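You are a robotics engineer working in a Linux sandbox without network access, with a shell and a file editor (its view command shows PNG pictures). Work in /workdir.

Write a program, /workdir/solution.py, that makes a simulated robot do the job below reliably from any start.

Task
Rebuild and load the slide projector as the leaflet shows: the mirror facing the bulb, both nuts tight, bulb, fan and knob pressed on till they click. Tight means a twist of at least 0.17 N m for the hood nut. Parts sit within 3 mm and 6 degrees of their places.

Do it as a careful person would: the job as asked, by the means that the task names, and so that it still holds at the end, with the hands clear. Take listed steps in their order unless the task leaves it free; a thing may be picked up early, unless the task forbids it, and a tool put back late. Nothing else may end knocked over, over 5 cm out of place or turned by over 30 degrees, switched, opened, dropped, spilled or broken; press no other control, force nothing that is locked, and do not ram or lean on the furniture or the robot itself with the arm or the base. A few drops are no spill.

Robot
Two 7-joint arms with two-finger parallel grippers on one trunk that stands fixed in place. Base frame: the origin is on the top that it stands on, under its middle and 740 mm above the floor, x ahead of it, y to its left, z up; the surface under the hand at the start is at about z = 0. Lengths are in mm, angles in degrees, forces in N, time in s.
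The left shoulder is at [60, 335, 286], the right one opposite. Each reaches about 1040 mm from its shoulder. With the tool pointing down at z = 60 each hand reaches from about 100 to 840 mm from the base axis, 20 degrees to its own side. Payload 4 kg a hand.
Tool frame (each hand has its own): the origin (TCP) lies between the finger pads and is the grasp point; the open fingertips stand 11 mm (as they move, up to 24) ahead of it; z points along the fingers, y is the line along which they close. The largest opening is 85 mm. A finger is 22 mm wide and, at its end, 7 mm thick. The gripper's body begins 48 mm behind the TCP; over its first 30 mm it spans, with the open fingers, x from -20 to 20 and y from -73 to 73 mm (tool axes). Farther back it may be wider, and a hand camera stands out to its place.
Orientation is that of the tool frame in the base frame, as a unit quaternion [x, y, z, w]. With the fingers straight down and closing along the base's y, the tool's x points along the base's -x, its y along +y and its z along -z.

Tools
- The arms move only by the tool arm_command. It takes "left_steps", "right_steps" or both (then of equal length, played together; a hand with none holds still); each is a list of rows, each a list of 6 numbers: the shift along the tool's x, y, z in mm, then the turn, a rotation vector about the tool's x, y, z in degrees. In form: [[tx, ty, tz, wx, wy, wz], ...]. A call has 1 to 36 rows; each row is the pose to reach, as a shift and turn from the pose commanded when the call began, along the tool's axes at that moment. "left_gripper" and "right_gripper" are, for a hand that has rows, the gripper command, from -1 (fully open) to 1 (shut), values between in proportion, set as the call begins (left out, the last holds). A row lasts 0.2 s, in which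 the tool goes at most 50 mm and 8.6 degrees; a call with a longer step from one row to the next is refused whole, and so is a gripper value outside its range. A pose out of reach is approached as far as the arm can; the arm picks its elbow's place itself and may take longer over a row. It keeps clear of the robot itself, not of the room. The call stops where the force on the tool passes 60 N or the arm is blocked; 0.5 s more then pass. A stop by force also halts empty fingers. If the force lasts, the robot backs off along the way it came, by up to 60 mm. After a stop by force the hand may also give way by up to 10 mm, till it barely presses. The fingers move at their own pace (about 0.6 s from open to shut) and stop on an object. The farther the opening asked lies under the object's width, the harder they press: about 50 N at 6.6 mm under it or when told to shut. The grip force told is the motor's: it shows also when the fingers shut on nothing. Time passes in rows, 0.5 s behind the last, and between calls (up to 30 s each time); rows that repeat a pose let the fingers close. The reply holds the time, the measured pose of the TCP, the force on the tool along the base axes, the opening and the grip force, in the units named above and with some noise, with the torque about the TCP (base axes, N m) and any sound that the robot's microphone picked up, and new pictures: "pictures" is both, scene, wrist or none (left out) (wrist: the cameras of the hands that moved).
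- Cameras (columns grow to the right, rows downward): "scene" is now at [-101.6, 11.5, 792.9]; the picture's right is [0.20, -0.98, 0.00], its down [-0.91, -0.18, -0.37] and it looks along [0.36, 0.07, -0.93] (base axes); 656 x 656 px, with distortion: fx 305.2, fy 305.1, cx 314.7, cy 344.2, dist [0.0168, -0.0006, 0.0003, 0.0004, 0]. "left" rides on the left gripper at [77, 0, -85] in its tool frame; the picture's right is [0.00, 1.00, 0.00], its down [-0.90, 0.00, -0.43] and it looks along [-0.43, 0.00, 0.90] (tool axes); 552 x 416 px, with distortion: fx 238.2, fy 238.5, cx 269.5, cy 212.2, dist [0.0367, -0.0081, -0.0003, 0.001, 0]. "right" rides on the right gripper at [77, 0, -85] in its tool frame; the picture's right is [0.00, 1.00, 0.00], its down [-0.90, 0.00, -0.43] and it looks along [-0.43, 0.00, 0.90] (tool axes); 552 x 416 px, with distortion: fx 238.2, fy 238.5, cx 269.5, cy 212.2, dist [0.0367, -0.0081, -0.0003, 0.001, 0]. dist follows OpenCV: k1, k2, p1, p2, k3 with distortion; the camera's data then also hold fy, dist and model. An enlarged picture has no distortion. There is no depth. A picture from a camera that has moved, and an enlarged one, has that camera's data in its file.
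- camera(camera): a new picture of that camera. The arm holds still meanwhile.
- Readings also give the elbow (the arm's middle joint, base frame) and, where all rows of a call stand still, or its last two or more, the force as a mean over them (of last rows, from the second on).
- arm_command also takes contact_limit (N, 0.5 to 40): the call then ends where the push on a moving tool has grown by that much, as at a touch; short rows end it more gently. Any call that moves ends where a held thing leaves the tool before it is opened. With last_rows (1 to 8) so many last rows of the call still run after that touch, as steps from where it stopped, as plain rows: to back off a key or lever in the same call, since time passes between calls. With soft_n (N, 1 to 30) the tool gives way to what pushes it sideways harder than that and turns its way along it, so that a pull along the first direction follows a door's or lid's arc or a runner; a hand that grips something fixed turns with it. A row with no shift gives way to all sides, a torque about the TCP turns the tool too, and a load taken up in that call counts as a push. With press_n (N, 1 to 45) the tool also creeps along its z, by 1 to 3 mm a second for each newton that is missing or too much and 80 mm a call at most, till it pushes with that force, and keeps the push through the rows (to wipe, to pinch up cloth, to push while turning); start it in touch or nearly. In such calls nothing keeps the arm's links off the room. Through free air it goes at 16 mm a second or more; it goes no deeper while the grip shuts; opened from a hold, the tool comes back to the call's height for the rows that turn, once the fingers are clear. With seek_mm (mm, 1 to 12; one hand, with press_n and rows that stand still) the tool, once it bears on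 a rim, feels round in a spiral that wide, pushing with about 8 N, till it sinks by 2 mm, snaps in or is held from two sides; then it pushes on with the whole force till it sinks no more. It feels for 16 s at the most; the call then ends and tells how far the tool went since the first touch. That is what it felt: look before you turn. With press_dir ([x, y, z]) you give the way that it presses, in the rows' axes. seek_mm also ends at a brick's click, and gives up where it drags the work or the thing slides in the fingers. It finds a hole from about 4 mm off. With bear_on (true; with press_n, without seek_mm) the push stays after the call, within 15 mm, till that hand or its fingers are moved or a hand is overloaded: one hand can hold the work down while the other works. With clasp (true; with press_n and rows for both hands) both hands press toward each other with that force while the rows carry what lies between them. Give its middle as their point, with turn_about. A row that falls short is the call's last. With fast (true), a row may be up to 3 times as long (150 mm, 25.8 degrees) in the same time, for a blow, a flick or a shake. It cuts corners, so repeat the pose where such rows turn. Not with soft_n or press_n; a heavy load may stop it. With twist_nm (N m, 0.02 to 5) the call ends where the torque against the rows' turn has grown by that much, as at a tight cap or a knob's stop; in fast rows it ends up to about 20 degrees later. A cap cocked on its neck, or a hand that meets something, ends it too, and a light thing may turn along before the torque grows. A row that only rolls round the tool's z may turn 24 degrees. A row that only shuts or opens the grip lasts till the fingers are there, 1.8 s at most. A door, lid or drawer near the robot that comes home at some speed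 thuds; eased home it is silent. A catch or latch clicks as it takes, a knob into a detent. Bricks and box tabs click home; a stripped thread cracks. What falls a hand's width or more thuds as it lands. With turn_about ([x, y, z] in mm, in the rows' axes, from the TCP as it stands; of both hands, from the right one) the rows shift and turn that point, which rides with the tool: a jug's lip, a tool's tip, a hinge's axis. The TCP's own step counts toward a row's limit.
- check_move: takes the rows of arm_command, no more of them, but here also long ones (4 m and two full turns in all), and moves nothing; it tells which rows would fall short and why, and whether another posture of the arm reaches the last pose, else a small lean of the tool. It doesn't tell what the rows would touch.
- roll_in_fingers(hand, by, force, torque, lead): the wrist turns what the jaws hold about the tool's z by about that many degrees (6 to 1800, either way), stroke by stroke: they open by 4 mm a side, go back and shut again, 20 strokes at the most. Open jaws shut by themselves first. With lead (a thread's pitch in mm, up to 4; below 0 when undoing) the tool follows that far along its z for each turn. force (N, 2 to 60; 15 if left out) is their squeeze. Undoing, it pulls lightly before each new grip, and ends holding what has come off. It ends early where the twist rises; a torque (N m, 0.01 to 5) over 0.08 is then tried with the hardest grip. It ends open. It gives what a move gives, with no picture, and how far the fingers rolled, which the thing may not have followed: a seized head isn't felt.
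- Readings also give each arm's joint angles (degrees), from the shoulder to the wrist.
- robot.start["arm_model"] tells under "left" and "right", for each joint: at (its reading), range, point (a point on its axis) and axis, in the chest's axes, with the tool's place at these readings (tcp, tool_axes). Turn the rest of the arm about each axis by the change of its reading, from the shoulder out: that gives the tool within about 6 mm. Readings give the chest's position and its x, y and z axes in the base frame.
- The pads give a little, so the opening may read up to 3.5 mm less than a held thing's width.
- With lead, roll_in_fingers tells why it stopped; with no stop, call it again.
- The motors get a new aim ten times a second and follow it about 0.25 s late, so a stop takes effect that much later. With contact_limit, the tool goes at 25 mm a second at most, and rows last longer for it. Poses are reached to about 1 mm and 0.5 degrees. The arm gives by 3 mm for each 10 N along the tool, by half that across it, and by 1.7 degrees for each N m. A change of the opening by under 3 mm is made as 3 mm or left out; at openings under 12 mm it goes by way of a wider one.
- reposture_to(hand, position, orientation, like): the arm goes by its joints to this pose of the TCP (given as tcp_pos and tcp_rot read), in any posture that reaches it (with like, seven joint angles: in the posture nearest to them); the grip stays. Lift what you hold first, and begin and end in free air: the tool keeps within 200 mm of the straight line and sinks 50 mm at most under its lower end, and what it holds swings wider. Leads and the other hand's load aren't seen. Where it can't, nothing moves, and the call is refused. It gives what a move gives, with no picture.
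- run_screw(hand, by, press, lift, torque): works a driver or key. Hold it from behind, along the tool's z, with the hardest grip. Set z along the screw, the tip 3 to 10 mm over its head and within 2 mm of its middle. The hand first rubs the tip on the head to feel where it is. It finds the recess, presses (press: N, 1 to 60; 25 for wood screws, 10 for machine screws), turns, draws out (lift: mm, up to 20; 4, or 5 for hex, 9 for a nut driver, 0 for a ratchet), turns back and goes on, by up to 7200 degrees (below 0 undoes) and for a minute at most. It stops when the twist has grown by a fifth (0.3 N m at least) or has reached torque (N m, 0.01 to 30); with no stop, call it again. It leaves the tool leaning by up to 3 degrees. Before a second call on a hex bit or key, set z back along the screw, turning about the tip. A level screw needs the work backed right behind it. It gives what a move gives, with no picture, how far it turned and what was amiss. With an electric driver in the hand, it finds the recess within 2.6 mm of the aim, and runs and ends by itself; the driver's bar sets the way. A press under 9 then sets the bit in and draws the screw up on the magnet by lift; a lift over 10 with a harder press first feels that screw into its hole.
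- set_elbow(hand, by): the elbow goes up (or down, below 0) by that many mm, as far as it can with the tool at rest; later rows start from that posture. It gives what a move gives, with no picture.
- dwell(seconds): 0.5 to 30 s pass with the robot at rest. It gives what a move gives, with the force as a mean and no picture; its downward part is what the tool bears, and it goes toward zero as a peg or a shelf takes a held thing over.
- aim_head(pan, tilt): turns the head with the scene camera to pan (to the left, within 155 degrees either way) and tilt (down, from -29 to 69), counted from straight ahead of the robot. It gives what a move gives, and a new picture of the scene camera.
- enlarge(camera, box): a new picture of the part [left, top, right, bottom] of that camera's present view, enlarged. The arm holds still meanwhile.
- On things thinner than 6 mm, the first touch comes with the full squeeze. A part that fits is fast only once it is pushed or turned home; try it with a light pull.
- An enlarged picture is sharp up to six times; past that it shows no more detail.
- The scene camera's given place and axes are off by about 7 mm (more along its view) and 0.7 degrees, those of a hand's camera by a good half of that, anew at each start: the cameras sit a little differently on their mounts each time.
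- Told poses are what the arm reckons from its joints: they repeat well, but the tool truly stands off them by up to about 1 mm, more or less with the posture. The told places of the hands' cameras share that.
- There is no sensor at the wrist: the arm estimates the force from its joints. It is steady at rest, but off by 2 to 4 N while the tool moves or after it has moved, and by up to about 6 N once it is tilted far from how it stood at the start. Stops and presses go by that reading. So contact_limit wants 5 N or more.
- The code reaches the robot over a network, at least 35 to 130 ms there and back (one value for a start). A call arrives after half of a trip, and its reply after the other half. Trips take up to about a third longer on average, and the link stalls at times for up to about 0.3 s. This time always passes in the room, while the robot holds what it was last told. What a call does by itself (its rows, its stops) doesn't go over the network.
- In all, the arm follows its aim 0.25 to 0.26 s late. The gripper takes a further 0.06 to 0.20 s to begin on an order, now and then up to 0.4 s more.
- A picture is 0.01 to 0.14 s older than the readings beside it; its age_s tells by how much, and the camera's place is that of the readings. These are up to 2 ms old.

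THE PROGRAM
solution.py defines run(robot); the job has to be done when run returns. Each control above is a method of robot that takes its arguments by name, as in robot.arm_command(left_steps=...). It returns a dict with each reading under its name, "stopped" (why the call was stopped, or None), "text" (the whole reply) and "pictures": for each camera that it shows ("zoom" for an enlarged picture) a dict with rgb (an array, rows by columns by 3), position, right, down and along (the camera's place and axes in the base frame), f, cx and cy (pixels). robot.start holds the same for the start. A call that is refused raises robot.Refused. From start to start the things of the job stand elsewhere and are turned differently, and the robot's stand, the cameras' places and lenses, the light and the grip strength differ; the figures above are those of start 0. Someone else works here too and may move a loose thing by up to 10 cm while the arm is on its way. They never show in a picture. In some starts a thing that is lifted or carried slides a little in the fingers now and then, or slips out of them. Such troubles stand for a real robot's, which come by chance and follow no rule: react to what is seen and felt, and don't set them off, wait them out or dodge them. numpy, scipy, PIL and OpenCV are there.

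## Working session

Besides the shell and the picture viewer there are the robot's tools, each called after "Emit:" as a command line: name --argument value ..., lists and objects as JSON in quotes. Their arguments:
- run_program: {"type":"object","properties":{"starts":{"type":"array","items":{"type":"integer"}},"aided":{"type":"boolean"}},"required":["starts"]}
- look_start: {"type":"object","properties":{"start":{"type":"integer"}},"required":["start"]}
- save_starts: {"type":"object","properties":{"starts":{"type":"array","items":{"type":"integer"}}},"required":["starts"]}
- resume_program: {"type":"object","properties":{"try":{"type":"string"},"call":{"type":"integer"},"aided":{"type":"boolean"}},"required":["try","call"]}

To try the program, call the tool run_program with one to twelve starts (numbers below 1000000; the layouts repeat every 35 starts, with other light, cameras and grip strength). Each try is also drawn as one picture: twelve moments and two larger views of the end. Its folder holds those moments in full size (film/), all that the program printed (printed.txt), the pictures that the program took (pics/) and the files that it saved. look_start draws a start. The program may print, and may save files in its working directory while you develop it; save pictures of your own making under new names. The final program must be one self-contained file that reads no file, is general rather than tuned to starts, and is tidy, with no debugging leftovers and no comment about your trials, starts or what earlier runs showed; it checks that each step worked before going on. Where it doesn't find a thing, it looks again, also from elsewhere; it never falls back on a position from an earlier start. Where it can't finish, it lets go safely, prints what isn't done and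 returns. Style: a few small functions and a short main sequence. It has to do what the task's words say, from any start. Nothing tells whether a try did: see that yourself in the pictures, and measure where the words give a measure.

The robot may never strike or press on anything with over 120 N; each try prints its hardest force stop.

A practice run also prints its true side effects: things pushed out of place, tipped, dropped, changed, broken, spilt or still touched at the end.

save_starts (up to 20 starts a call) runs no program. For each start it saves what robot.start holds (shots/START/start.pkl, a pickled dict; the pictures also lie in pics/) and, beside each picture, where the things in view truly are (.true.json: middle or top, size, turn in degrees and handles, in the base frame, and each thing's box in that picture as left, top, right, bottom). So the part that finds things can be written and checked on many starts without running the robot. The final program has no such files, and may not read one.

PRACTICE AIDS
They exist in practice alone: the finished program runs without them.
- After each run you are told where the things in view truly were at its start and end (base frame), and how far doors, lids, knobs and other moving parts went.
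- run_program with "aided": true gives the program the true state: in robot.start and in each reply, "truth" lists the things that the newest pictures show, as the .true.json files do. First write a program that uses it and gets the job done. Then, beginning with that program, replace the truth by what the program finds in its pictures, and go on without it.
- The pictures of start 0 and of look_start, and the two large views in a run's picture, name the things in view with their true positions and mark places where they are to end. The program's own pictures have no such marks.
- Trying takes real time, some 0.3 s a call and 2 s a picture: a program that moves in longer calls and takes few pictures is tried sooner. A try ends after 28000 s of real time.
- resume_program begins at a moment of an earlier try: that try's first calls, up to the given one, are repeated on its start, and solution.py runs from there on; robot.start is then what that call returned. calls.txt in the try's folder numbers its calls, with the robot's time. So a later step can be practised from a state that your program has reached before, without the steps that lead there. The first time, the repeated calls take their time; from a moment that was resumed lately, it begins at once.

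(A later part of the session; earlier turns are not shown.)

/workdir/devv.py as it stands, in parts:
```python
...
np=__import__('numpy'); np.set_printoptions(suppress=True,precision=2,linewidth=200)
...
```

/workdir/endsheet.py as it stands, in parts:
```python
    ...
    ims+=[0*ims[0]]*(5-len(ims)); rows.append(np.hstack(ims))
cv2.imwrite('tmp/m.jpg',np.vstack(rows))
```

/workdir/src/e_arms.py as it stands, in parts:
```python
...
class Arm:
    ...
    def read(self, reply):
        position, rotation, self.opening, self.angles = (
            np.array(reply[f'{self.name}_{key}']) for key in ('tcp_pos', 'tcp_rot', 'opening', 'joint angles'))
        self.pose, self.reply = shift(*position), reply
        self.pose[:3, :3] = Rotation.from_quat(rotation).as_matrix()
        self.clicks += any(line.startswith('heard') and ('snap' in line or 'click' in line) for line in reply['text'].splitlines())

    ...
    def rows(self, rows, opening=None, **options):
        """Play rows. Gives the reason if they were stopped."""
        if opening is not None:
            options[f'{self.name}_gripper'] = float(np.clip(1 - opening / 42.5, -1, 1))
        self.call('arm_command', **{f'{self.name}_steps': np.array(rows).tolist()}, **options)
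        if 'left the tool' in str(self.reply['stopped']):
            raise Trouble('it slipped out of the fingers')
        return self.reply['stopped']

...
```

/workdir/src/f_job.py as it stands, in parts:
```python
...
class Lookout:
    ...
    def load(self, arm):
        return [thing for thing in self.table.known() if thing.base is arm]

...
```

```bash
cd /workdir && cat src/d_things.py
```

```text
# ---------------------------------------------------------------- the things

STILL = [np.eye(4)]
EITHER_WAY = [np.eye(4), turn(z=180)]
ROUND = [turn(z=a) for a in range(0, 360, 15)]
ROLLS = [turn(x=a) for a in range(0, 360, 90)]
SQUARELY = [roll @ flip for roll in ROLLS for flip in EITHER_WAY]
TUMBLES = [turn(*way) for way in Rotation.from_quat(RANDOM.normal(size=(300, 4))).as_rotvec(degrees=True)]
LEANS = 0, 12, -12, 25, -25, 40, -40
WIDE, LOOSE = 13, 7
TRUST = .45


class Thing:
    """Something on the table. It lies loose or rides on a base: another thing or a hand.

    rests are the ways it lies on the table and spins the turns that leave it as good as it was.
    twins are the turns that keep its outline; its marks tell those apart. It is carried by pace mm a row.
    """

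    def __init__(self, name, shape, grips=(), rests=STILL, spins=STILL, twins=STILL, marks=None, pace=20):
        self.name, self.shape, self.grips, self.rests = name, shape, grips, rests
        self.spins, self.twins, self.marks, self.pace = spins, twins, marks, pace
        self.base = self.local = None
        self.fast, self.slots = False, []
        self.size = np.ptp(apply(rests[0], shape.corners)[:, :2], axis=0)
        self.step = np.clip(self.size.min() / 5, 4, 20)

    @property
    def pose(self):
        return self.local if self.base is None else self.base.pose @ self.local

    @property
    def middle(self):
        return apply(self.pose, self.shape.corners.mean(0))

    def put(self, pose, base=None):
        self.base, self.local = base, pose if base is None else inv(base.pose) @ pose

    def rides(self, other):
        return self is other or self.base is other or isinstance(self.base, Thing) and self.base.rides(other)


class Grip:
    """A way to hold a part: the tool's pose in the part's frame."""

    def __init__(self, tool, width, cost):
        self.tool, self.width, self.cost = tool, width, cost

    def opening(self, spare):
        return max(self.width + spare, 12.5)

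    def holds(self, opening):
        return max(self.width - 4.5, 1) < opening < self.width + 2


def grips(width, across, heights, tilts=LEANS, yaws=(0,), rolls=(0,), cost=0, centre=(0, 0, 0)):
    """Grips whose fingertips reach as deep as they can within across of an axis through centre and between two heights."""
    found = []
    for tilt, yaw, roll in itertools.product(tilts, yaws, rolls):
        way = down(0, tilt)[[0, 2], 2].round(3)
        x, z = np.sign(way) * ([across, np.ptp(heights) / 2] - 11 * abs(way[::-1])) + [0, np.mean(heights)]
        tips = shift(*centre) @ turn(x=roll) @ turn(z=yaw) @ shift(x, 0, z) @ down(0, tilt)
        found.append(Grip(tips @ shift(z=-fingertip(width)), width, cost))
    return found


def both_ways(*angles):
    return [*angles, *(-angle for angle in angles)]


def lying(shape, *turns):
    """The poses of a shape on the table: upright, and tipped over by each of these turns."""
    return STILL + [shift(z=-apply(way, shape.quads)[..., 2].min()) @ way for way in turns]


class Seat:
    """A place for a part on a base. It goes in by depth, against the direction out, and is let go short of the end.

    A part with a finish has to be made fast there: by a 'push', a 'click', a 'twist' or a 'slide'.
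    """

    def __init__(self, base, local, depth, out=(0, 0, 1), short=0, force=12, finish=None):
        self.base, self.local, self.out, self.short, self.force, self.finish = base, local, np.array(out), short, force, finish
        self.entry, self.entered, self.upright = depth + 4, max(depth - 5, (depth + short) / 2), out[2] > 0

    def pose(self, gap=0):
        return (self.base.pose if self.base else np.eye(4)) @ shift(*self.out * gap) @ self.local

    @property
    def way(self):
        """The direction out, in the base frame."""
        return (self.pose(1) - self.pose())[:3, 3]

    def gap(self, pose):
        """How far a part at pose is from being all the way in."""
        return (pose - self.pose())[:3, 3] @ self.way

    def landing(self, gap):
        """Where a part comes to rest that is let go at gap."""
        if self.finish == 'twist':
            return self.pose(self.short)
        return self.pose(gap * (gap > self.short + 2 or not self.upright))

    def holds(self, part):
        """Whether the part is here for good."""
        return part.base is self.base and self.gap(part.pose) < 2 and (part.fast or not self.finish)


def flat_part(name, shape, face_heights, spins, marks=None):
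    """A slide or an optic, to be held by its edges or its faces, or picked up where it lies flat."""
    half, size = shape.corners[:, 0].max(), np.ptp(shape.corners[:, 1])
    ways, rolls = 2 if spins is ROLLS else 1, range(0, 360, 90) if spins is EITHER_WAY else [0]
    holds = grips(size, 11, (size / 2 - 14, 40), yaws=(0, 180)[:ways], cost=half / 3)
    for cost, height in enumerate(face_heights):
        holds += grips(2 * half, 11, (height, 40), yaws=(90, -90)[:ways], cost=cost + 9 - 3 * half)
    holds += grips(size, half + 1, (1, 21), both_ways(30, 45, 60, 75, 90), (0, 180)[:ways], rolls, cost=4)
    return Thing(name, shape, holds, [shift(z=half) @ turn(y=way) for way in (90, -90)[:ways]], spins, SQUARELY, marks)


def round_part(name, shape, holds):
    """A nut or a knob, which can be turned over by way of its side."""
    radius, _, height = shape.corners.max(0)
    holds += grips(holds[0].width, radius - .5, (.5, height - .5), [*both_ways(45, 55, 90, 125, 135), 180], cost=2)
    return Thing(name, shape, holds, [np.eye(4), shift(-height / 2, 0, radius) @ ALONG_X, shift(z=height) @ turn(y=180)], ROUND)


FAN_GRIPS = grips(16, 11, (17, 40)) + grips(43.5, 14, (1, 23), both_ways(45, 60, 75, 100, 125), (0, 15, 30), cost=2)
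BULB_GRIPS = [*grips(18, 8.5, (20, 39), both_ways(45, 55, 65, 75, 90, 105, 120)),
              *grips(18, 11, (24, 50), LEANS[:5], cost=1),
              *(Grip(shift(z=23) @ turn(x=roll) @ down() @ shift(z=4 - fingertip(46)), 46, 6) for roll in (90, -90))]
HOOD_GRIPS = [*grips(24, 11, (64.5, 90), [*LEANS, 50, -50], (0, 180)),
              *grips(60, 14, (64.5, 90), both_ways(45, 55, 75), (90, -90), cost=6),
              *grips(3, 14, (-20, 22), both_ways(130, 168), (0, 180), cost=6, centre=(0, 45.6, 0)),
              *grips(3, 14, (-20, 22), both_ways(130, 168), (0, 180), cost=6, centre=(0, -45.6, 0))]
LENS_GRIPS = grips(46.9, 10, (12, 34), both_ways(35, 50, 65, 78, 90, 102, 115, 130, 145))
MAGAZINE_GRIPS = [*grips(57.1, 11, (17.5, 40)),
                  *grips(57.1, 14, (2, 24), both_ways(45, 55, 125, 135, 168), cost=4),
                  *grips(26, 14, (0, 30), both_ways(12, 45, 55), rolls=(90, -90), cost=4, centre=(0, 0, 13))]
HOOD_RESTS = lying(HOOD, turn(x=90), turn(x=-90), turn(y=-90), turn(x=180), turn(x=153), turn(x=-153))


class Table:
    """All that is known of the things on the table."""

    def __init__(self):
        self.trunk = Thing('trunk', TRUNK)
        self.trunk.put(np.eye(4))
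        self.body = Thing('body', BASE + FITTINGS)
        self.leaflet = Thing('leaflet', LEAFLET)
        self.fan = Thing('fan', FAN, FAN_GRIPS, lying(FAN, turn(y=20), turn(y=40), turn(y=128.5)), ROUND[::3])
        self.bulb = Thing('bulb', BULB, BULB_GRIPS, [shift(-23, 0, 9) @ ALONG_X], ROUND, pace=12)
        self.mirror = flat_part('mirror', MIRROR, (11.5, 17), ROLLS, MIRROR_FACES)
        self.optics = [self.mirror] + [
            flat_part(name, shape, (11.5, 17), SQUARELY)
            for name, shape in (('rear condenser', CONDENSER), ('heat filter', FILTER), ('front condenser', CONDENSER))]
        self.hood = Thing('hood', HOOD, HOOD_GRIPS, HOOD_RESTS, twins=EITHER_WAY, marks=HOOD_HOLES)
        self.nuts = [round_part(name, NUT, grips(24.5, 11, (4, 30))) for name in ('rear nut', 'front nut')]
        self.knob = round_part('knob', KNOB, grips(28, 11, (3, 30)))
        self.lens = Thing('lens', LENS, LENS_GRIPS, [shift(z=22.9) @ turn(y=85.3)], ROUND, pace=12)
        self.magazine = Thing('magazine', MAGAZINE, MAGAZINE_GRIPS, lying(MAGAZINE, turn(x=90), ALONG_X, turn(x=180)), EITHER_WAY)
        self.slides = [flat_part(f'{colour} slide', shape, [19.5], EITHER_WAY, LANDSCAPE) for colour, shape in SLIDES.items()]
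        self.racks = {Thing('slide rack', SLIDE_RACK, spins=EITHER_WAY): (self.slides, SLIDE_RACK_SLOTS, 31),
                      Thing('optics rack', OPTIC_RACK, spins=EITHER_WAY): (self.optics, OPTIC_RACK_SLOTS, 29)}
        for rack, (plates, slots, height) in self.racks.items():
            for plate in plates:
                plate.slots = [Seat(rack, shift(x, 0, height) @ flip, 14, force=8) for x in slots for flip in EITHER_WAY[:len(plate.rests)]]
        self.loose = [self.body, self.leaflet, self.hood, *self.racks, self.magazine, Thing('cradle', CRADLE),
                      Thing('stand', STAND, spins=ROUND), self.fan, self.lens, self.bulb, *self.nuts, self.knob]

    @cached_property
    def seats(self):
        """Where the leaflet puts each part."""
        body = self.body
        return {
            self.fan: Seat(body, shift(*FAN_SHAFT, 44), 11, finish='click'),
            self.bulb: Seat(body, shift(*SOCKET, 40), 8, finish='click'),
            **{plate: Seat(body, shift(x, AXIS, 63), 20, finish='push' if plate.shape is FILTER else None)
               for plate, x in zip(self.optics, OPTIC_SLOTS)},
            self.hood: Seat(body, shift(-53.5, AXIS, 40), 16),
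            **{nut: Seat(body, shift(*stud, 102), 13, short=6, finish='twist') for nut, stud in zip(self.nuts, STUDS)},
            self.knob: Seat(body, shift(*KNOB_SHAFT, 44), 11, finish='click'),
            self.lens: Seat(body, shift(100.2, AXIS, 65) @ ALONG_X, 44, out=(1, 0, 0), short=16, force=8, finish='slide'),
            self.magazine: Seat(body, shift(*FRAME, 40), 8, short=5, force=8),
            **{slide: Seat(self.magazine, shift(x, 0, 29), 22) for slide, x in zip(self.slides, SLIDE_SLOTS)}}

    def known(self, but=()):
        return [thing for thing in (self.trunk, *self.loose, *self.optics, *self.slides)
                if thing.local is not None and not any(thing.rides(other) for other in but)]

    def expect(self, pictures, but):
        """Let the pictures expect the mat and all known things but some."""
        shapes = [self.mat] + [thing.shape.moved(thing.pose) for thing in self.known(but)]
        for picture in pictures:
            picture.expect(shapes)

    def relief(self, but):
        return Relief(union(thing.shape.moved(thing.pose) for thing in self.known(but)))

    def measure_mat(self, pictures):
        ground = grid((-200, -900), (900, 900), 10)
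        blue = vote(ground, pictures, lambda picture: picture.fit(['mat'])) > .35
        xs, ys = ground[blue.sum(1) > 25, 0, 0], ground[0, blue.sum(0) > 15, 1]
        self.low, self.high = np.array([xs[0], ys[0]]), np.array([xs[-1], ys[-1]]) + 10
        self.mat = union(patch(25, 25, 'mat').moved(shift(*corner + [25, 25, -1]))
                         for corner in grid(self.low - 10, self.high - 20, 50).reshape(-1, 3))

    def stops(self, part, relief):
        """Where a part can be set down on its way: in the free slots of its rack and on the roomiest spots of the mat."""
        spots = grid(np.maximum(self.low + 80, (150, -500)), np.minimum(self.high - 80, (560, 501)), 20).reshape(-1, 3)
        room = relief.room(spots)
        roomy = room > norm(part.shape.corners - part.shape.corners.mean(0), axis=1).max() + 12
        rating = room.clip(0, 90) - abs(spots[:, 1]) / 10 - norm(spots - part.middle, axis=1) / 20
        spots = distinct(np.array([shift(*spot) for spot in spots])[roomy], rating[roomy], np.zeros(3), 100, 7)
        return [slot for slot in part.slots if slot.base.local is not None and relief.clearance(slot.pose()[None, :3, 3], 8) > 0] + [
            Seat(None, spot @ turn(z=yaw) @ rest, 8, force=8) for spot in spots for rest in part.rests for yaw in self.yaws(part, rest, 30)]

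    def yaws(self, thing, rest, step):
        """The different ways that a thing can be turned on the table."""
        if thing is self.leaflet:
            return np.arange(-30, 31, step)
        return np.arange(0, 360 / sum(rest[2, :3] @ spin[:3, :3] @ rest[2, :3] > .9999 for spin in thing.spins), step)

    def figure(self, thing):
        """The shape that a thing shows together with what rides on it."""
        if thing in self.racks and thing.local is None:
            plates, slots, height = self.racks[thing]
            return union([thing.shape] + [plates[0].shape.painted('any').moved(shift(x, 0, height)) for x in slots])
        return union([thing.shape] + [other.shape.moved(inv(thing.pose) @ other.pose)
                                      for other in self.known() if other is not thing and other.rides(thing)])

    def matches(self, thing, pictures, rest, spots, tumbled=False):
        """The merits and poses of the best matches for a thing that lies by rest, or tumbled, near one of these spots."""
        shape = self.figure(thing)
        middle, size, step = shape.corners.mean(0), thing.size, thing.step
        angle, spots = np.degrees(step / size.max()), spots + [0, 0, apply(rest, middle)[2]]
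        votes = vote(spots, pictures, lambda picture: picture.surprise(set(shape.paints) - {'any'}, size.min()))
        spots = spots[np.argsort(-votes)[:700 if tumbled else 2500]]
        ways = [turn(z=yaw) @ at(0, rest) for yaw in self.yaws(thing, rest, 2 * angle)] + TUMBLES * tumbled
        seeds = np.repeat(np.float32([ways @ shift(*-middle)]), len(spots), 0)
        seeds[..., :3, 3] += spots[:, None]
        free = np.array([1, 1, tumbled, tumbled, tumbled, 1])
        poses = list(search(shape, seeds.reshape(-1, 4, 4), pictures, free * np.repeat([step / 2, angle], 3)))
        flips = [] if thing is self.leaflet else [inv(rest) @ turn(z=180) @ rest] + [turn(x=180)] * tumbled
        poses += [at(apply(poses[0], middle), poses[0] @ flip) @ shift(*-middle) for flip in flips]
        spread = np.maximum(free * np.repeat([step, 6], 3), [0, 0, .3, .05, .05, 0])
        matches = [judge(shape, pose, pictures, spread, np.geomspace(1.3 * step, 1.5, 6)) for pose in poses]
        for _ in range(12 * tumbled):
            pose = jitter(best(matches)[1][None], middle, [2, 2, 4, 10, 10, 10])[0]
            matches.append(judge(shape, pose, pictures, spread, np.geomspace(step, 1.5, 5)))
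        return matches

    def find(self, thing, pictures, fallen=False):
        """The merit and the pose of the best match for a thing that rests on the table or, if fallen, may lie anyhow."""
        self.expect(pictures, [thing])
        relief, spots = self.relief([thing]), grid(self.low, self.high, thing.step).reshape(-1, 3)
        seats = [seat for seat in ([self.seats[thing], *thing.slots] if fallen else []) if seat.base.local is not None]
        matches = [judge(self.figure(thing), pose, pictures, [2, 2, *[2 if fallen else .05] * 3, 2], (3, 2, 1.5, 1.5))
                   for pose in [seat.pose(gap) for seat in seats for gap in {0, seat.short}] + [thing.pose] * (thing.local is not None)]
        if not fallen:
            return best(matches + self.matches(thing, pictures, thing.rests[0], spots[relief.under(spots, 3) == 0]))
        tops = spots + np.outer(relief.under(spots, 0), [0, 0, 1])
        matches += [match for rest in thing.rests for match in self.matches(thing, pictures, rest, tops)]
        spots = np.vstack([spots[relief.under(spots, 15) + thing.size.max() > z] + [0, 0, z] for z in np.arange(0, 130, thing.step)])
        matches += [(merit - .05, pose) for merit, pose in self.matches(thing, pictures, thing.rests[0], spots, True)]
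        return best((merit - relief.unrest(apply(pose, thing.shape.scatter(400)[0])) / 30, pose) for merit, pose in matches)

    def settle(self, thing, pose, pictures, trust):
        """Note a thing as found at pose: which way round it is, and whether it stands in its seat or in a slot.

        Its marks tell the way round, against some trust that it has not turned far.
        """
        twins, rating = pose @ thing.twins, np.zeros(len(thing.twins))
        if thing.marks:
            rating += likeness(thing.marks, twins, pictures, 200) + [level(thing.marks, twin, pictures)[0] for twin in twins]
        log('marks', thing.name, rating)  #dev
        if thing.local is not None:
            rating += [trust * np.interp(norm(untwist(inv(thing.pose) @ twin)[3:]), [0, 30, 90], [1, .95, 0]) for twin in twins]
        pose = twins[rating.argmax()]
        if thing.spins is ROUND:
            pose = pose @ turn(z=np.degrees(np.arctan2(pose[2, 1], pose[2, 0])))
        thing.put(pose)
        seats = [self.seats[thing], *thing.slots] if thing in self.seats else []
        for seat, spin in itertools.product([seat for seat in seats if seat.base.local is not None], thing.spins):
            gap = seat.gap(pose)
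            if -5 < gap < seat.entered and norm(untwist(inv(seat.pose(gap) @ spin) @ pose) / [5, 5, 5, 7, 7, 20]) < 1:
                thing.put(seat.pose(gap) @ spin, seat.base)

    def confirm(self, part, pictures):
        """Whether the pictures show a part in its seat, the right way round."""
        self.expect(pictures, [part])
        seat = self.seats[part]
        merit, pose = judge(self.figure(part), part.pose, pictures, [1.5, 1.5, 1.5, .5, .5, .5], (3, 2, 1.5, 1, 1))
        log('confirm', part.name, merit, seat.gap(pose))  #dev
        if merit > .5 and part is self.mirror:
            self.settle(part, part.pose, pictures, TRUST / 2)
        return merit > .5 and seat.gap(pose) < 2.7 and seat.holds(part)

    def sort_plates(self, rack, pictures):
        """Tell by their colours which plate stands in which slot of a rack."""
        plates, slots, height = self.racks[rack]
        places = rack.pose @ np.array([shift(x, 0, height) for x in slots])
        self.expect(pictures, plates)
        rims = [patch(plate.shape.corners[:, 0].max() - .5, 20, plate.shape.paints[len(plate.shape.paints) // 2])
                .moved(shift(z=plate.shape.corners[:, 2].max())) for plate in plates]
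        rating = [likeness(rim, places, pictures, 40) for rim in rims]
        for plate, slot in zip(plates, linear_sum_assignment(rating, maximize=True)[1]):
            plate.put(places[slot], rack)

    def take_stock(self, pictures, things):
        """Find these things on the table, the clearest first."""
        matches = {}
        for thing in things:
            matches[thing] = self.find(thing, pictures)
            if np.ptp(thing.shape.corners, axis=0).max() > 100:
                self.accept(thing, *matches.pop(thing), pictures, .6)
        while matches:
            thing = max(matches, key=lambda thing: matches[thing][0])
            if self.accept(thing, *matches.pop(thing), pictures):
                for other, (_, pose) in matches.items():
                    if norm(pose[:3, 3] - thing.pose[:3, 3]) < 60:
                        matches[other] = self.find(other, pictures)

    def accept(self, thing, merit, pose, pictures, least=.75, trust=TRUST):
        """Note a match if it is good enough, and tell whether it is."""
        log('match', thing.name, merit, pose)  #dev
        if merit > least:
            fresh = thing.local is None
            self.settle(thing, pose, pictures, trust)
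            if fresh and thing in self.racks:
                self.sort_plates(thing, pictures)
        return merit > least


def best(matches):
    return max(matches, key=lambda match: match[0])


def level(shape, pose, pictures, rise=1):
    """Fit a shape's edges from a pose that is nearly right, untilted and within rise of its height. Gives the share and the pose."""
    def stepped(x):
        return pose @ twist([*x[:3], 0, 0, x[3]])

    x, share = align(shape, pictures, lambda x, picture: picture.view @ stepped(x), [1.5, 1.5, rise, .4], (2, 1.3, .8))
    return share, stepped(x)


def judge(shape, pose, pictures, spread, reaches):
    """Fit a shape's edges from pose on, by steps along the base's axes. Gives the match's merit and its pose."""
    def stepped(x):
        return at(pose[:3, 3] + x[:3], turn(*x[3:]) @ pose)

    x, share = align(shape, pictures, lambda x, picture: picture.view @ stepped(x), spread, reaches)
    poses = stepped(x)[None]
    return share + likeness(shape, poses, pictures, 600, True)[0] - spill(shape, poses, pictures)[0] / 2, poses[0]
```

```bash
cd /workdir && for k in 156 154 130; do echo "== $k"; grep -n "" runs/045_start$k/log.txt | awk '/gap lens 1[56]/{p=1} p{print} /checkpoint lens|trouble lens/{if(p)exit}' | cut -d: -f2- | sed -e 's/q\[[^]]*\]//' -e 's/arm_command//' | cut -c1-250 | head -28; done
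```

```text
== 156
gap lens 16.69 [ 0.24  0.06 16.69] False 
   #355 t=1170.1  left 3 [0. 0. 0. 0. 0. 0.] {'left_gripper': -0.2682352941176471} -> [419.1, -15.9, 79.6] F[0.2, -3.5, 1.2] o54.0  
   #356 t=1172.0  left 7 [  9.6   0.  -44.    0.    0.    0. ]  -> [419.2, -15.6, 125.0] F[-0.3, -2.8, 1.1] o54.0  
   #357 t=1174.8  left 7 [  8.6   0.5   4.7  -0.1 -12.3   0.3] {'left_gripper': -0.40941176470588236} -> [429.3, -16.1, 121.8] F[1.6, -1.3, -0.3] o60.1  
   #358 t=1176.2 set_elbow left   {'by': 24.245739268251523} -> [428.2, -16.7, 121.9] F[1.5, -0.3, 1.5] o60.1  
   #359 t=1178.8  left 7 [ 0.4 -0.6 45.3 -0.  -0.1  0.1] {'contact_limit': 10} -> [429.0, -15.3, 77.0] F[-0.1, -1.1, 1.4] o60.1  
   #360 t=1180.3  left 3 [0. 0. 0. 0. 0. 0.] {'left_gripper': 1.0} -> [429.1, -15.4, 77.3] F[-0.7, -1.4, 1.5] o47.2  
   #361 t=1183.3  left 18 [-32.1   0.6   0.6  -0.1  -0.1   0.1] {'contact_limit': 10} -> [415.4, -15.2, 77.2] F[1.6, 2.1, 4.7] o47.2  ["stopped in row 12 (left hand): the force on the tool changed by as much as was asked; the commanded pose now lies 
slide 16.69 3.43 left -0.00 0.00 
   #362 t=1185.0  left 3 [0. 0. 0. 0. 0. 0.] {'left_gripper': -0.2682352941176471} -> [415.4, -15.1, 77.1] F[-1.5, 0.6, 3.4] o54.0  
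   #363 t=1187.0  left 7 [  0.   0. -45.  -0.  -0.  -0.]  -> [414.9, -15.8, 121.4] F[0.1, -1.8, -0.1] o54.0  
   #364 t=1193.3  left 26 [-122.7 -614.1 -279.1   -0.     0.4  -48.6]  -> [297.8, 599.4, 399.9] F[1.3, 0.1, 0.0] o54.0  
   #365 t=1200.1  right 28 [-356.1 -476.7  275.8   -0.1    0.   -47.7] {'right_gripper': -0.40941176470588236} -> [415.2, -16.1, 123.5] F[1.0, -1.2, 0.4] o60.1  
   #366 t=1202.7  right 7 [ 0.  -0.1 46.9 -0.  -0.2 -0. ] {'contact_limit': 10} -> [415.3, -16.0, 76.4] F[0.9, 0.0, -1.2] o60.1  
   #367 t=1204.3  right 3 [0. 0. 0. 0. 0. 0.] {'right_gripper': 1.0} -> [415.7, -15.1, 76.8] F[1.3, 2.1, -2.6] o47.2  
   #368 t=1205.8  right 11 [-18.7   1.    0.2  -0.2   0.   -0.1] {'contact_limit': 10} -> [415.5, -15.1, 76.9] F[1.1, 0.2, -1.4] o47.2  ["stopped in row 5 (right hand): the force on the tool changed by as much as was asked; the commanded pose now lie
slide 3.43 3.53 right -0.00 0.00 
   #369 t=1207.2  right 3 [0. 0. 0. 0. 0. 0.] {'right_gripper': -0.2682352941176471} -> [415.3, -16.1, 76.0] F[0.8, -0.8, -0.8] o54.0  
   #370 t=1209.1  right 7 [  0.1   0.  -45.   -0.   -0.   -0. ]  -> [415.4, -15.5, 121.6] F[0.2, -2.2, -1.2] o54.0  
plan lens 3.41 1.71 right 4 0 
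   #371 t=1211.8  right 7 [ -3.8   0.5 -55.   -0.   -0.1  -0. ] {'right_gripper': -0.40941176470588236} -> [411.5, -16.4, 176.3] F[1.6, -0.7, -0.7] o60.1  
refit lens 0.89 [-2.26  1.6  -0.38] [-0.   -0.04 -0.83] [68]
   #373 t=1214.6  right 10 [-2.2 -2.  52.6  0.3  0.2  0.9]  -> [409.5, -14.4, 123.7] F[1.1, -0.1, -0.9] o60.1  
   #374 t=1216.2  right 4 [-0.1  0.5 22.4 -0.2  0.4 -0.1] {'contact_limit': 10} -> [409.0, -15.4, 100.9] F[-0.1, -0.8, 1.2] o60.1  
   #375 t=1218.0  right 6 [ 0.2 -0.6 24.6 -0.  -0.1 -0.1] {'contact_limit': 8} -> [410.1, -14.1, 77.0] F[0.4, -0.3, -0.5] o60.1  
   #376 t=1219.3  right 3 [0. 0. 0. 0. 0. 0.] {'right_gripper': 1.0} -> [410.2, -14.2, 77.0] F[0.2, -0.5, -0.6] o46.8  
   #377 t=1223.5  right 18 [48.  -0.8  0.2 -0.  -0.   0. ] {'contact_limit': 14} -> [457.5, -14.3, 76.6] F[-1.4, -0.6, -1.6] o46.8  
   #378 t=1224.8  right 10 [ -0.3   1.8 -60.9   0.   -0.   -0.8]  -> [457.5, -14.2, 114.7] F[0.5, -0.4, -1.4] o0.0  ['stopped in row 4 (right hand): the held thing left the tool; the commanded pose is now the measured one']
== 154
gap lens 16.74 [-0.86 -0.15 16.74] False 
   #370 t=1324.4  right 3 [0. 0. 0. 0. 0. 0.] {'right_gripper': -0.2682352941176471} -> [382.0, 134.7, 77.5] F[0.0, -1.2, 0.1] o53.7  
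   #371 t=1326.3  right 7 [ -0.3  -0.  -45.    0.   -0.    0. ]  -> [382.0, 134.9, 122.2] F[-1.1, -0.8, -0.7] o53.7  
   #372 t=1328.6  right 5 [ 4.2  0.4 -0.5 -0.2  0.4  0.1] {'right_gripper': -0.40941176470588236} -> [385.2, 134.0, 123.1] F[-1.8, -0.1, 0.4] o60.5  
   #373 t=1331.2  right 7 [ 0.9  0.1 46.5 -0.3 -0.1  0.1] {'contact_limit': 10} -> [386.5, 134.2, 76.5] F[-0.8, 0.0, 1.5] o60.5  
   #374 t=1332.8  right 3 [0. 0. 0. 0. 0. 0.] {'right_gripper': 1.0} -> [386.6, 134.2, 76.6] F[-0.7, 0.0, 1.8] o46.7  
   #375 t=1336.1  right 18 [-32.1   0.1  -0.2   0.2  -0.2   0.1] {'contact_limit': 10} -> [370.9, 135.7, 77.0] F[1.4, -0.5, 0.2] o46.7  ["stopped in row 14 (right hand): the force on the tool changed by as much as was asked; the commanded pose now li
slide 16.74 1.37 right 0.00 0.00 
   #376 t=1337.4  right 3 [0. 0. 0. 0. 0. 0.] {'right_gripper': -0.2682352941176471} -> [371.0, 135.7, 76.9] F[0.0, -1.0, -0.1] o54.3  
   #377 t=1339.4  right 7 [  0.   0. -45.   0.  -0.  -0.]  -> [370.8, 135.6, 121.9] F[-1.9, -0.8, -0.2] o54.3  
==== checkpoint lens call 377 cpu 126.03 
== 130
gap lens 15.56 [ 0.01 -0.57 15.56] False 
   #425 t=1393.1  right 3 [0. 0. 0. 0. 0. 0.] {'right_gripper': -0.2682352941176471} -> [411.5, -99.1, 76.4] F[0.4, 0.1, 1.2] o54.5  
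   #426 t=1395.1  right 7 [  0.1   0.  -45.    0.    0.    0. ]  -> [411.3, -98.7, 121.6] F[-0.2, 1.1, -1.1] o54.5  
   #427 t=1398.5  right 11 [-1.3  0.1 -2.8 -0.3  0.  55.4] {'right_gripper': -0.40941176470588236} -> [412.7, -99.5, 124.3] F[-2.5, 2.1, 1.5] o60.5  
   #428 t=1401.2  right 11 [-0.7  1.1 -0.1 -0.2  0.2 69.2] {'right_gripper': -0.40941176470588236} -> [414.6, -99.8, 124.4] F[-0.5, 2.3, 1.5] o60.5  
   #429 t=1403.8  right 10 [-0.   1.1  1.8 -0.1 -0.1 55.7] {'right_gripper': -0.40941176470588236} -> [414.9, -101.4, 122.3] F[-0.5, 0.4, 2.0] o60.5  
   #430 t=1406.3  right 7 [-0.5 -0.7 45.7  0.1 -0.3 -0.1] {'contact_limit': 10} -> [414.3, -100.5, 76.5] F[0.3, 1.0, 1.4] o60.5  
   #431 t=1407.9  right 3 [0. 0. 0. 0. 0. 0.] {'right_gripper': 1.0} -> [414.4, -100.4, 76.8] F[0.1, 1.7, 2.0] o46.8  
   #432 t=1410.8  right 16 [-29.9   0.1   0.3   0.3   0.1  -0.1] {'contact_limit': 10} -> [400.4, -91.4, 77.2] F[3.9, -0.1, -1.3] o46.8  ["stopped in row 12 (right hand): the force on the tool changed by as much as was asked; the commanded pose now l
slide 15.56 -1.78 right -0.00 0.00 
   #433 t=1412.2  right 3 [0. 0. 0. 0. 0. 0.] {'right_gripper': -0.2682352941176471} -> [400.5, -91.4, 77.1] F[1.7, 1.1, 1.3] o54.5  
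   #434 t=1414.2  right 7 [  0.1   0.  -45.   -0.    0.    0. ]  -> [401.1, -91.6, 121.6] F[-0.6, 2.4, -0.6] o54.5  
==== checkpoint lens call 434 cpu 143.92 
```

```bash
cd /workdir && grep -n -i "tube\|FITTINGS" src/b_shapes.py | cut -c1-220; cat > t70.py <<'EOF'
import sys,glob,pickle,numpy as np,re
for run in sorted(glob.glob('runs/0[3-4]*_start*')):
    fs=sorted(glob.glob(run+'/dbg/*.pkl'))
    if not fs: continue
    out=[]
    for f in fs[-60:]:
        try: t=pickle.load(open(f,'rb'))['truth'] or []
        except Exception as e: continue
        b=[x for x in t if 'projector body' in x['name']]; l=[x for x in t if 'projection' in x['name']]
        if b and l:
            b,l=b[0],l[0]; a=np.radians(b.get('turn',b.get('yaw',0))); d=np.array(l['centre'])-b['centre']
            v=(round(d[0]*np.cos(a)+d[1]*np.sin(a),1),round(-d[0]*np.sin(a)+d[1]*np.cos(a),1),round(l['centre'][2],1),l.get('tilt'))
            if abs(v[1]-40)<5 and (not out or abs(out[-1][0]-v[0])>.25): out.append(v)
    s=re.findall(r'\nslide ([-\d.]+ [-\d.]+)',open(run+'/log.txt').read())
    print(run[5:],[tuple(map(lambda x: x if x is None else float(x),o)) for o in out],s)
print(b)
EOF
python3 t70.py | cut -c1-260
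```

```text
124:FITTINGS = union([
030_start18 [] []
030_start19 [] []
030_start20 [] []
030_start21 [] []
030_start22 [] []
030_start23 [] []
032_start18 [] []
033_start18 [] []
034_start17 [] []
035_start36 [(147.7, 41.4, 125.0, 65.0), (119.7, 40.9, 64.0, 56.0), (100.7, 40.2, 64.0, 59.0)] []
035_start47 [(149.4, 40.9, 125.0, 1.0), (101.9, 40.4, 64.0, 0.0), (104.1, 39.8, 64.0, 0.0)] []
035_start52 [(148.4, 38.9, 124.0, 0.0), (100.6, 39.4, 64.0, 0.0)] []
035_start53 [(148.6, 40.0, 124.0, 1.0), (147.4, 39.2, 75.0, 0.0), (100.5, 40.0, 64.0, 0.0)] []
035_start56 [(150.0, 41.9, 125.0, 1.0), (148.9, 40.2, 74.0, 1.0), (101.6, 38.9, 64.0, 3.0)] []
035_start58 [(148.6, 41.8, 125.0, 1.0), (147.4, 42.6, 75.0, 0.0), (101.4, 39.1, 64.0, 1.0)] []
036_start36 [(147.7, 41.4, 126.0, 65.0), (100.7, 40.2, 64.0, 68.0)] []
037_start700 [(148.1, 40.8, 123.0, 15.0), (146.7, 40.7, 74.0, 15.0), (100.0, 40.3, 64.0, 16.0)] []
037_start702 [(146.0, 40.9, 122.0, 4.0), (148.1, 40.1, 75.0, 2.0), (100.8, 40.9, 64.0, 0.0), (101.9, 40.0, 64.0, 0.0)] []
037_start703 [(146.7, 39.5, 123.0, 1.0), (148.8, 38.8, 76.0, 0.0), (101.4, 39.8, 64.0, 0.0)] []
037_start704 [(149.3, 41.6, 123.0, 0.0), (148.3, 39.6, 75.0, 0.0), (101.3, 40.8, 64.0, 0.0)] []
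037_start705 [(147.5, 40.4, 154.0, 0.0), (148.5, 40.5, 74.0, 0.0), (100.4, 40.1, 64.0, 1.0)] []
037_start706 [(147.0, 41.0, 122.0, 4.0), (100.0, 41.0, 64.0, 0.0), (101.7, 39.2, 64.0, 0.0)] []
038_start707 [(149.5, 39.8, 124.0, 0.0), (147.4, 38.9, 74.0, 0.0), (100.5, 40.5, 64.0, 0.0), (116.5, 40.0, 64.0, 1.0), (100.5, 40.5, 64.0, 0.0)] []
038_start708 [(149.0, 37.7, 124.0, 0.0), (150.1, 38.6, 75.0, 0.0), (102.0, 40.0, 64.0, 1.0)] []
038_start709 [(147.7, 41.4, 124.0, 0.0), (148.7, 40.4, 75.0, 0.0), (100.7, 40.2, 64.0, 0.0)] []
038_start710 [(148.0, 40.0, 126.0, 12.0), (149.0, 40.0, 75.0, 11.0), (101.0, 40.0, 64.0, 11.0)] []
038_start711 [(148.2, 40.4, 74.0, 1.0), (100.8, 40.6, 64.0, 0.0)] []
038_start713 [(150.0, 40.0, 126.0, 12.0), (148.0, 39.0, 74.0, 11.0), (101.0, 40.0, 64.0, 13.0)] []
039_start714 [] []
039_start715 [(145.3, 44.2, 126.0, 16.0), (148.5, 40.5, 75.0, 16.0), (100.4, 40.1, 64.0, 14.0)] []
039_start716 [(103.3, 40.8, 64.0, 0.0)] []
039_start719 [(148.1, 40.8, 123.0, 0.0), (101.1, 39.3, 64.0, 0.0)] []
039_start720 [(148.7, 39.8, 124.0, 1.0), (101.4, 39.8, 64.0, 0.0)] []
039_start722 [(147.7, 39.7, 124.0, 0.0), (148.8, 38.8, 74.0, 1.0), (100.4, 39.7, 64.0, 0.0)] []
040_start714 [] []
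043_start59 [] []
043_start60 [] []
043_start61 [] []
043_start62 [] []
043_start63 [] []
043_start64 [] []
044_start38 [(148.8, 38.8, 127.0, 1.0), (147.8, 38.7, 75.0, 1.0), (101.8, 40.7, 64.0, 23.0), (147.9, 42.3, 126.0, 23.0), (101.8, 40.7, 64.0, 23.0), (147.2, 40.2, 126.0, 23.0), (148.1, 41.4, 75.0, 23.0)] ['16.34 -1.65', '16.09 0.60']
044_start40 [(148.8, 36.5, 154.0, 0.0), (147.6, 39.4, 74.0, 1.0), (101.5, 39.2, 64.0, 1.0), (150.6, 39.6, 166.0, 12.0), (148.6, 39.5, 74.0, 12.0), (105.5, 39.5, 64.0, 9.0)] ['16.51 0.14', '16.12 3.30']
044_start51 [(150.3, 40.6, 126.0, 0.0), (148.3, 39.6, 74.0, 1.0), (101.3, 39.8, 64.0, 2.0), (148.3, 39.6, 126.0, 2.0), (101.3, 39.8, 64.0, 3.0), (148.3, 39.6, 126.0, 3.0)] ['16.00 0.51', '16.19 0.74']
044_start59 [(148.9, 40.1, 124.0, 6.0), (148.0, 39.0, 75.0, 6.0), (101.5, 39.5, 64.0, 7.0), (149.0, 39.1, 125.0, 7.0), (101.5, 39.5, 64.0, 7.0), (149.0, 39.1, 125.0, 7.0)] ['16.00 0.50', '16.00 -0.12']
044_start63 [] ['16.00 -0.67']
044_start64 [(150.1, 39.5, 124.0, 0.0), (149.2, 39.7, 75.0, 1.0), (101.5, 40.0, 64.0, 1.0), (148.2, 39.9, 125.0, 1.0), (149.3, 40.7, 74.0, 1.0), (101.5, 40.0, 64.0, 0.0), (148.2, 39.9, 125.0, 1.0), (149.2, 39.7, 75.0, 0.0)] ['16.31 0.56', '16.33 -0.32']
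045_start129 [(148.9, 40.1, 126.0, 5.0), (148.0, 39.0, 75.0, 5.0), (101.3, 40.5, 64.0, 9.0)] ['15.72 -0.55']
045_start130 [(147.2, 39.6, 124.0, 0.0), (149.1, 38.4, 75.0, 0.0), (100.9, 39.3, 64.0, 0.0)] ['15.56 -1.78']
045_start145 [(149.5, 41.5, 153.0, 0.0), (148.5, 40.5, 74.0, 0.0), (101.5, 39.2, 64.0, 0.0)] ['15.99 0.24']
045_start154 [(149.1, 40.1, 124.0, 0.0), (101.9, 40.0, 64.0, 0.0)] ['16.74 1.37']
045_start156 [(165.3, 43.9, 53.0, 43.0), (148.3, 38.6, 124.0, 11.0), (147.3, 39.6, 75.0, 12.0), (101.3, 39.8, 64.0, 10.0)] ['16.69 3.43', '3.43 3.53', '16.01 0.30']
045_start98 [(148.0, 43.1, 123.0, 1.0), (149.4, 41.4, 75.0, 0.0), (101.4, 39.7, 64.0, 0.0)] ['15.98 -0.48']
{'name': 'projector body', 'centre': [245.0, 81.0, 58.0], 'size': [300.0, 190.0, 115.0], 'yaw': 166.0, 'tilt': 0, 'foot_top_z': [0.0, 115.0]}
```

View /workdir/start0/pics/000_scene.png

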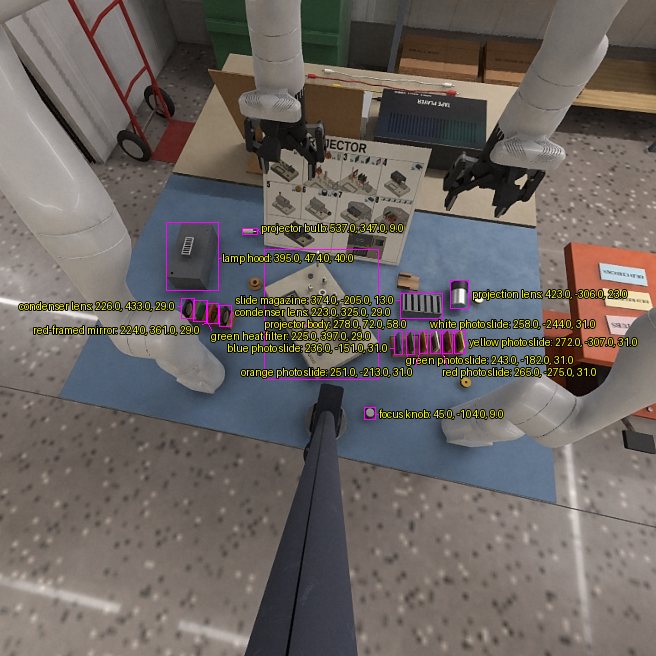

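```bash
cd /workdir && python3 - <<'EOF'
import cv2,numpy as np
def crop(run,n,x,y,r=75):
    im=cv2.imread(f'runs/{run}/pics/{n}_zoom.png'); k=im.shape[1]/400
    c=cv2.getRectSubPix(im,(int(2*r*k),int(2*r*k)),(x*k,y*k)); c=cv2.resize(c,(500,500),interpolation=cv2.INTER_CUBIC)
    c=(255*(c/255.)**.55).astype(np.uint8); cv2.putText(c,run[-7:]+f' {n}',(4,20),0,.7,(0,255,255),2); return c
a=[crop('046_start34',751,150,150),crop('046_start34',753,180,110),crop('046_start34',756,195,190)]
b=[crop('046_start33',575,205,95),crop('046_start32',559,220,100),crop('046_start31',620,305,250)]
cv2.imwrite('tmp/m.jpg',np.vstack([np.hstack(a),np.hstack(b)]))
EOF
cat devv.py | head -50; sed -n 120,138p src/b_shapes.py
```

```text
import pickle,sys,time,glob
sys.path.insert(0,'/workdir')
np=__import__('numpy'); np.set_printoptions(suppress=True,precision=2,linewidth=200)
HOOKS={}
def log(*a,**k):
    if a[0] in HOOKS: HOOKS[a[0]](*a[1:],**k)
def truth(*a): pass
for f in sorted(glob.glob('/workdir/src/[a-f]_*.py')): exec(compile(open(f).read(),f,'exec'))
from mont import mont
CAMERA = shift(77, 0, -85) @ turn(y=-25.55) @ turn(z=90)
class FakeArm:
    def __init__(s,h): s.hand=h; s.eye=CAMERA.copy(); s.opening=85
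def load(s):
    V,tr=pickle.load(open(f'/workdir/runs/01{0 if s<2 else 1}_start{s}/views.pkl','rb'))
    arms={h:FakeArm(h) for h in ('left','right')}; P=[]; truth={}
    for v in V:
        for t in v[5] or []: truth[(t['name'],tuple(t['centre']))]=t
        if v[1]=='scene': continue
        A=arms[v[1]]; A.pose=v[2]; p=Picture(v[4],A); p.name=v[0]; p.raw=v[4]; P.append(p)
    for A in arms.values(): A.mat=mat_tone([p for p in P if p.arm is A and p.name=='survey'])
    for t in tr['start']: truth[(t['name'],tuple(t['centre']))]=t
    return arms,P,list(truth.values())
def draw(p,items,scale=1):
    im=cv2.resize(p.raw['rgb'][...,::-1],None,fx=scale,fy=scale,interpolation=cv2.INTER_CUBIC)
    for shape,T in items:
        if T is None: continue
        pts,_=outline(p,shape,p.view@T)
        for q in (p.pixels(apply(p.view@T,pts))+.5)*scale-.5: cv2.circle(im,(int(q[0]*16),int(q[1]*16)),8,(0,255,0),-1,cv2.LINE_AA,4)
    return im
def dbg(f):
    d=pickle.load(open(f,'rb')); A=FakeArm('x'); A.eye,A.mat,A.opening,A.pose=d['eye'],d['mat'],d['opening'],d['tool']
    p=Picture(d['data'],A); p.raw=d['data']; W=Table(); st=d['state']
    by={x.name:x for x in (*W.loose,*W.optics,*W.slides)}
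    for h,v in st['arms'].items(): by[h]=FakeArm(h); by[h].pose=v[2]
    for n,(b,l) in st['things'].items(): by[n].base,by[n].local=by.get(b),l
    W.low,W.high=st['low'],st['high']; W.mat=union(patch(25, 25, 'mat').moved(shift(*corner + [25, 25, -1])) for corner in grid(W.low - 10, W.high - 20, 50).reshape(-1, 3))
    return p,W,d['pose'],by
def world(st):
    W=Table(); by={x.name:x for x in (*W.loose,*W.optics,*W.slides)}
    for h,v in st['arms'].items(): by[h]=FakeArm(h); by[h].eye,by[h].mat,by[h].pose=v
    for n,(b,l) in st['things'].items(): by[n].base,by[n].local=by.get(b),(l@ALONG_X if n=='lens' and l is not None and 'v2' not in st else l)
    W.low,W.high=st['low'],st['high']; W.mat=union(patch(25, 25, 'mat').moved(shift(*corner + [25, 25, -1])) for corner in grid(W.low - 10, W.high - 20, 50).reshape(-1, 3))
    return W,by
def drop(f):
    d=pickle.load(open(f,'rb')); W,by=world(d['state']); P=[]
    for data,tool,h,op in d['pics']:
        A=by[h]; A.pose,A.opening=tool,op; p=Picture(data,A); p.raw=data; P.append(p)
    return P,W,by,d
              + ridge(3.35, 6.43, 19.5, 23.5, 40, 60, (1.2, 0, 0, 0), 'steel')
              + ridge(-6.43, -3.35, 19.5, 23.5, 40, 60, (0, 1.2, 0, 0), 'steel'))
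BASE = skin([np.c_[(np.repeat(SQUARE, 4, 0) * [146, 91] + r * circle(12)[(np.arange(16) - np.arange(16) // 4) % 12]) * (r > 0), [z] * 16]
             for r, z in [(1, 4), (3.1, 5.3), (4, 7.5), (4, 36.5), (3.1, 38.7), (1.8, 39.7), (.1, 40), (0, 40)]], 'beige')
FITTINGS = union([
    SHAFT.moved(shift(*FAN_SHAFT)), SHAFT.moved(shift(*KNOB_SHAFT)),
    lathe([(11, 40), (11, 48), (6.25, 48), (6.25, 40), (0, 40)], 'white white any any').moved(shift(*SOCKET)),
    *(POSTS.moved(shift(x, AXIS)) for x in OPTIC_SLOTS),
    *(lathe([(2.8, 40), (2.8, 114), (2, 115), (0, 115)], 'steel', 16).moved(shift(*stud)) for stud in STUDS),
    block(49, 55, 10, 22, 40, 94, 'grey'), block(49, 55, 58, 70, 40, 94, 'grey'),
    block(49, 55, 22, 58, 79, 94, 'grey'), block(49, 55, 22, 58, 40, 51, 'grey'),
    lathe([(20.45, 73.1), (25.2, 73.1), (25.2, 109.2), (20.45, 109.2), (20.45, 73.1)], 'grey').moved(shift(0, AXIS, 65) @ ALONG_X),
    slab(59.8, 33.2, [(0, 40), (0, 48), (2.5, 48), (4, 46.5), (4, 40)], 'grey').moved(shift(*FRAME))])

FAN = lathe([(0, 0), (22, 0), (22, 3), (8, 3), (8, 31), (7, 32), (0, 32)], 'orange') + union(
    block(8, 21.5, -.7, .7, 3, 15, 'orange').moved(turn(z=45 * i)) for i in range(8))
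BULB = lathe([(0, 0), (4, 0), (6, 2), (6, 14), (9, 18), (9, 42), (7, 46), (0, 46)], 'steel steel steel cream cream cream cream')
KNOB = lathe([(0, 0), (14, 0), (14, 16.5), (12.5, 18), (10, 18), (0, 18)], 'black black black black steel')
NUT = lathe([(3.3, 0), (7, 0), (7, 4), (12.3, 4), (12.3, 14), (3.3, 14), (3.3, 0)], 'brass brass brass brass brass any')
```

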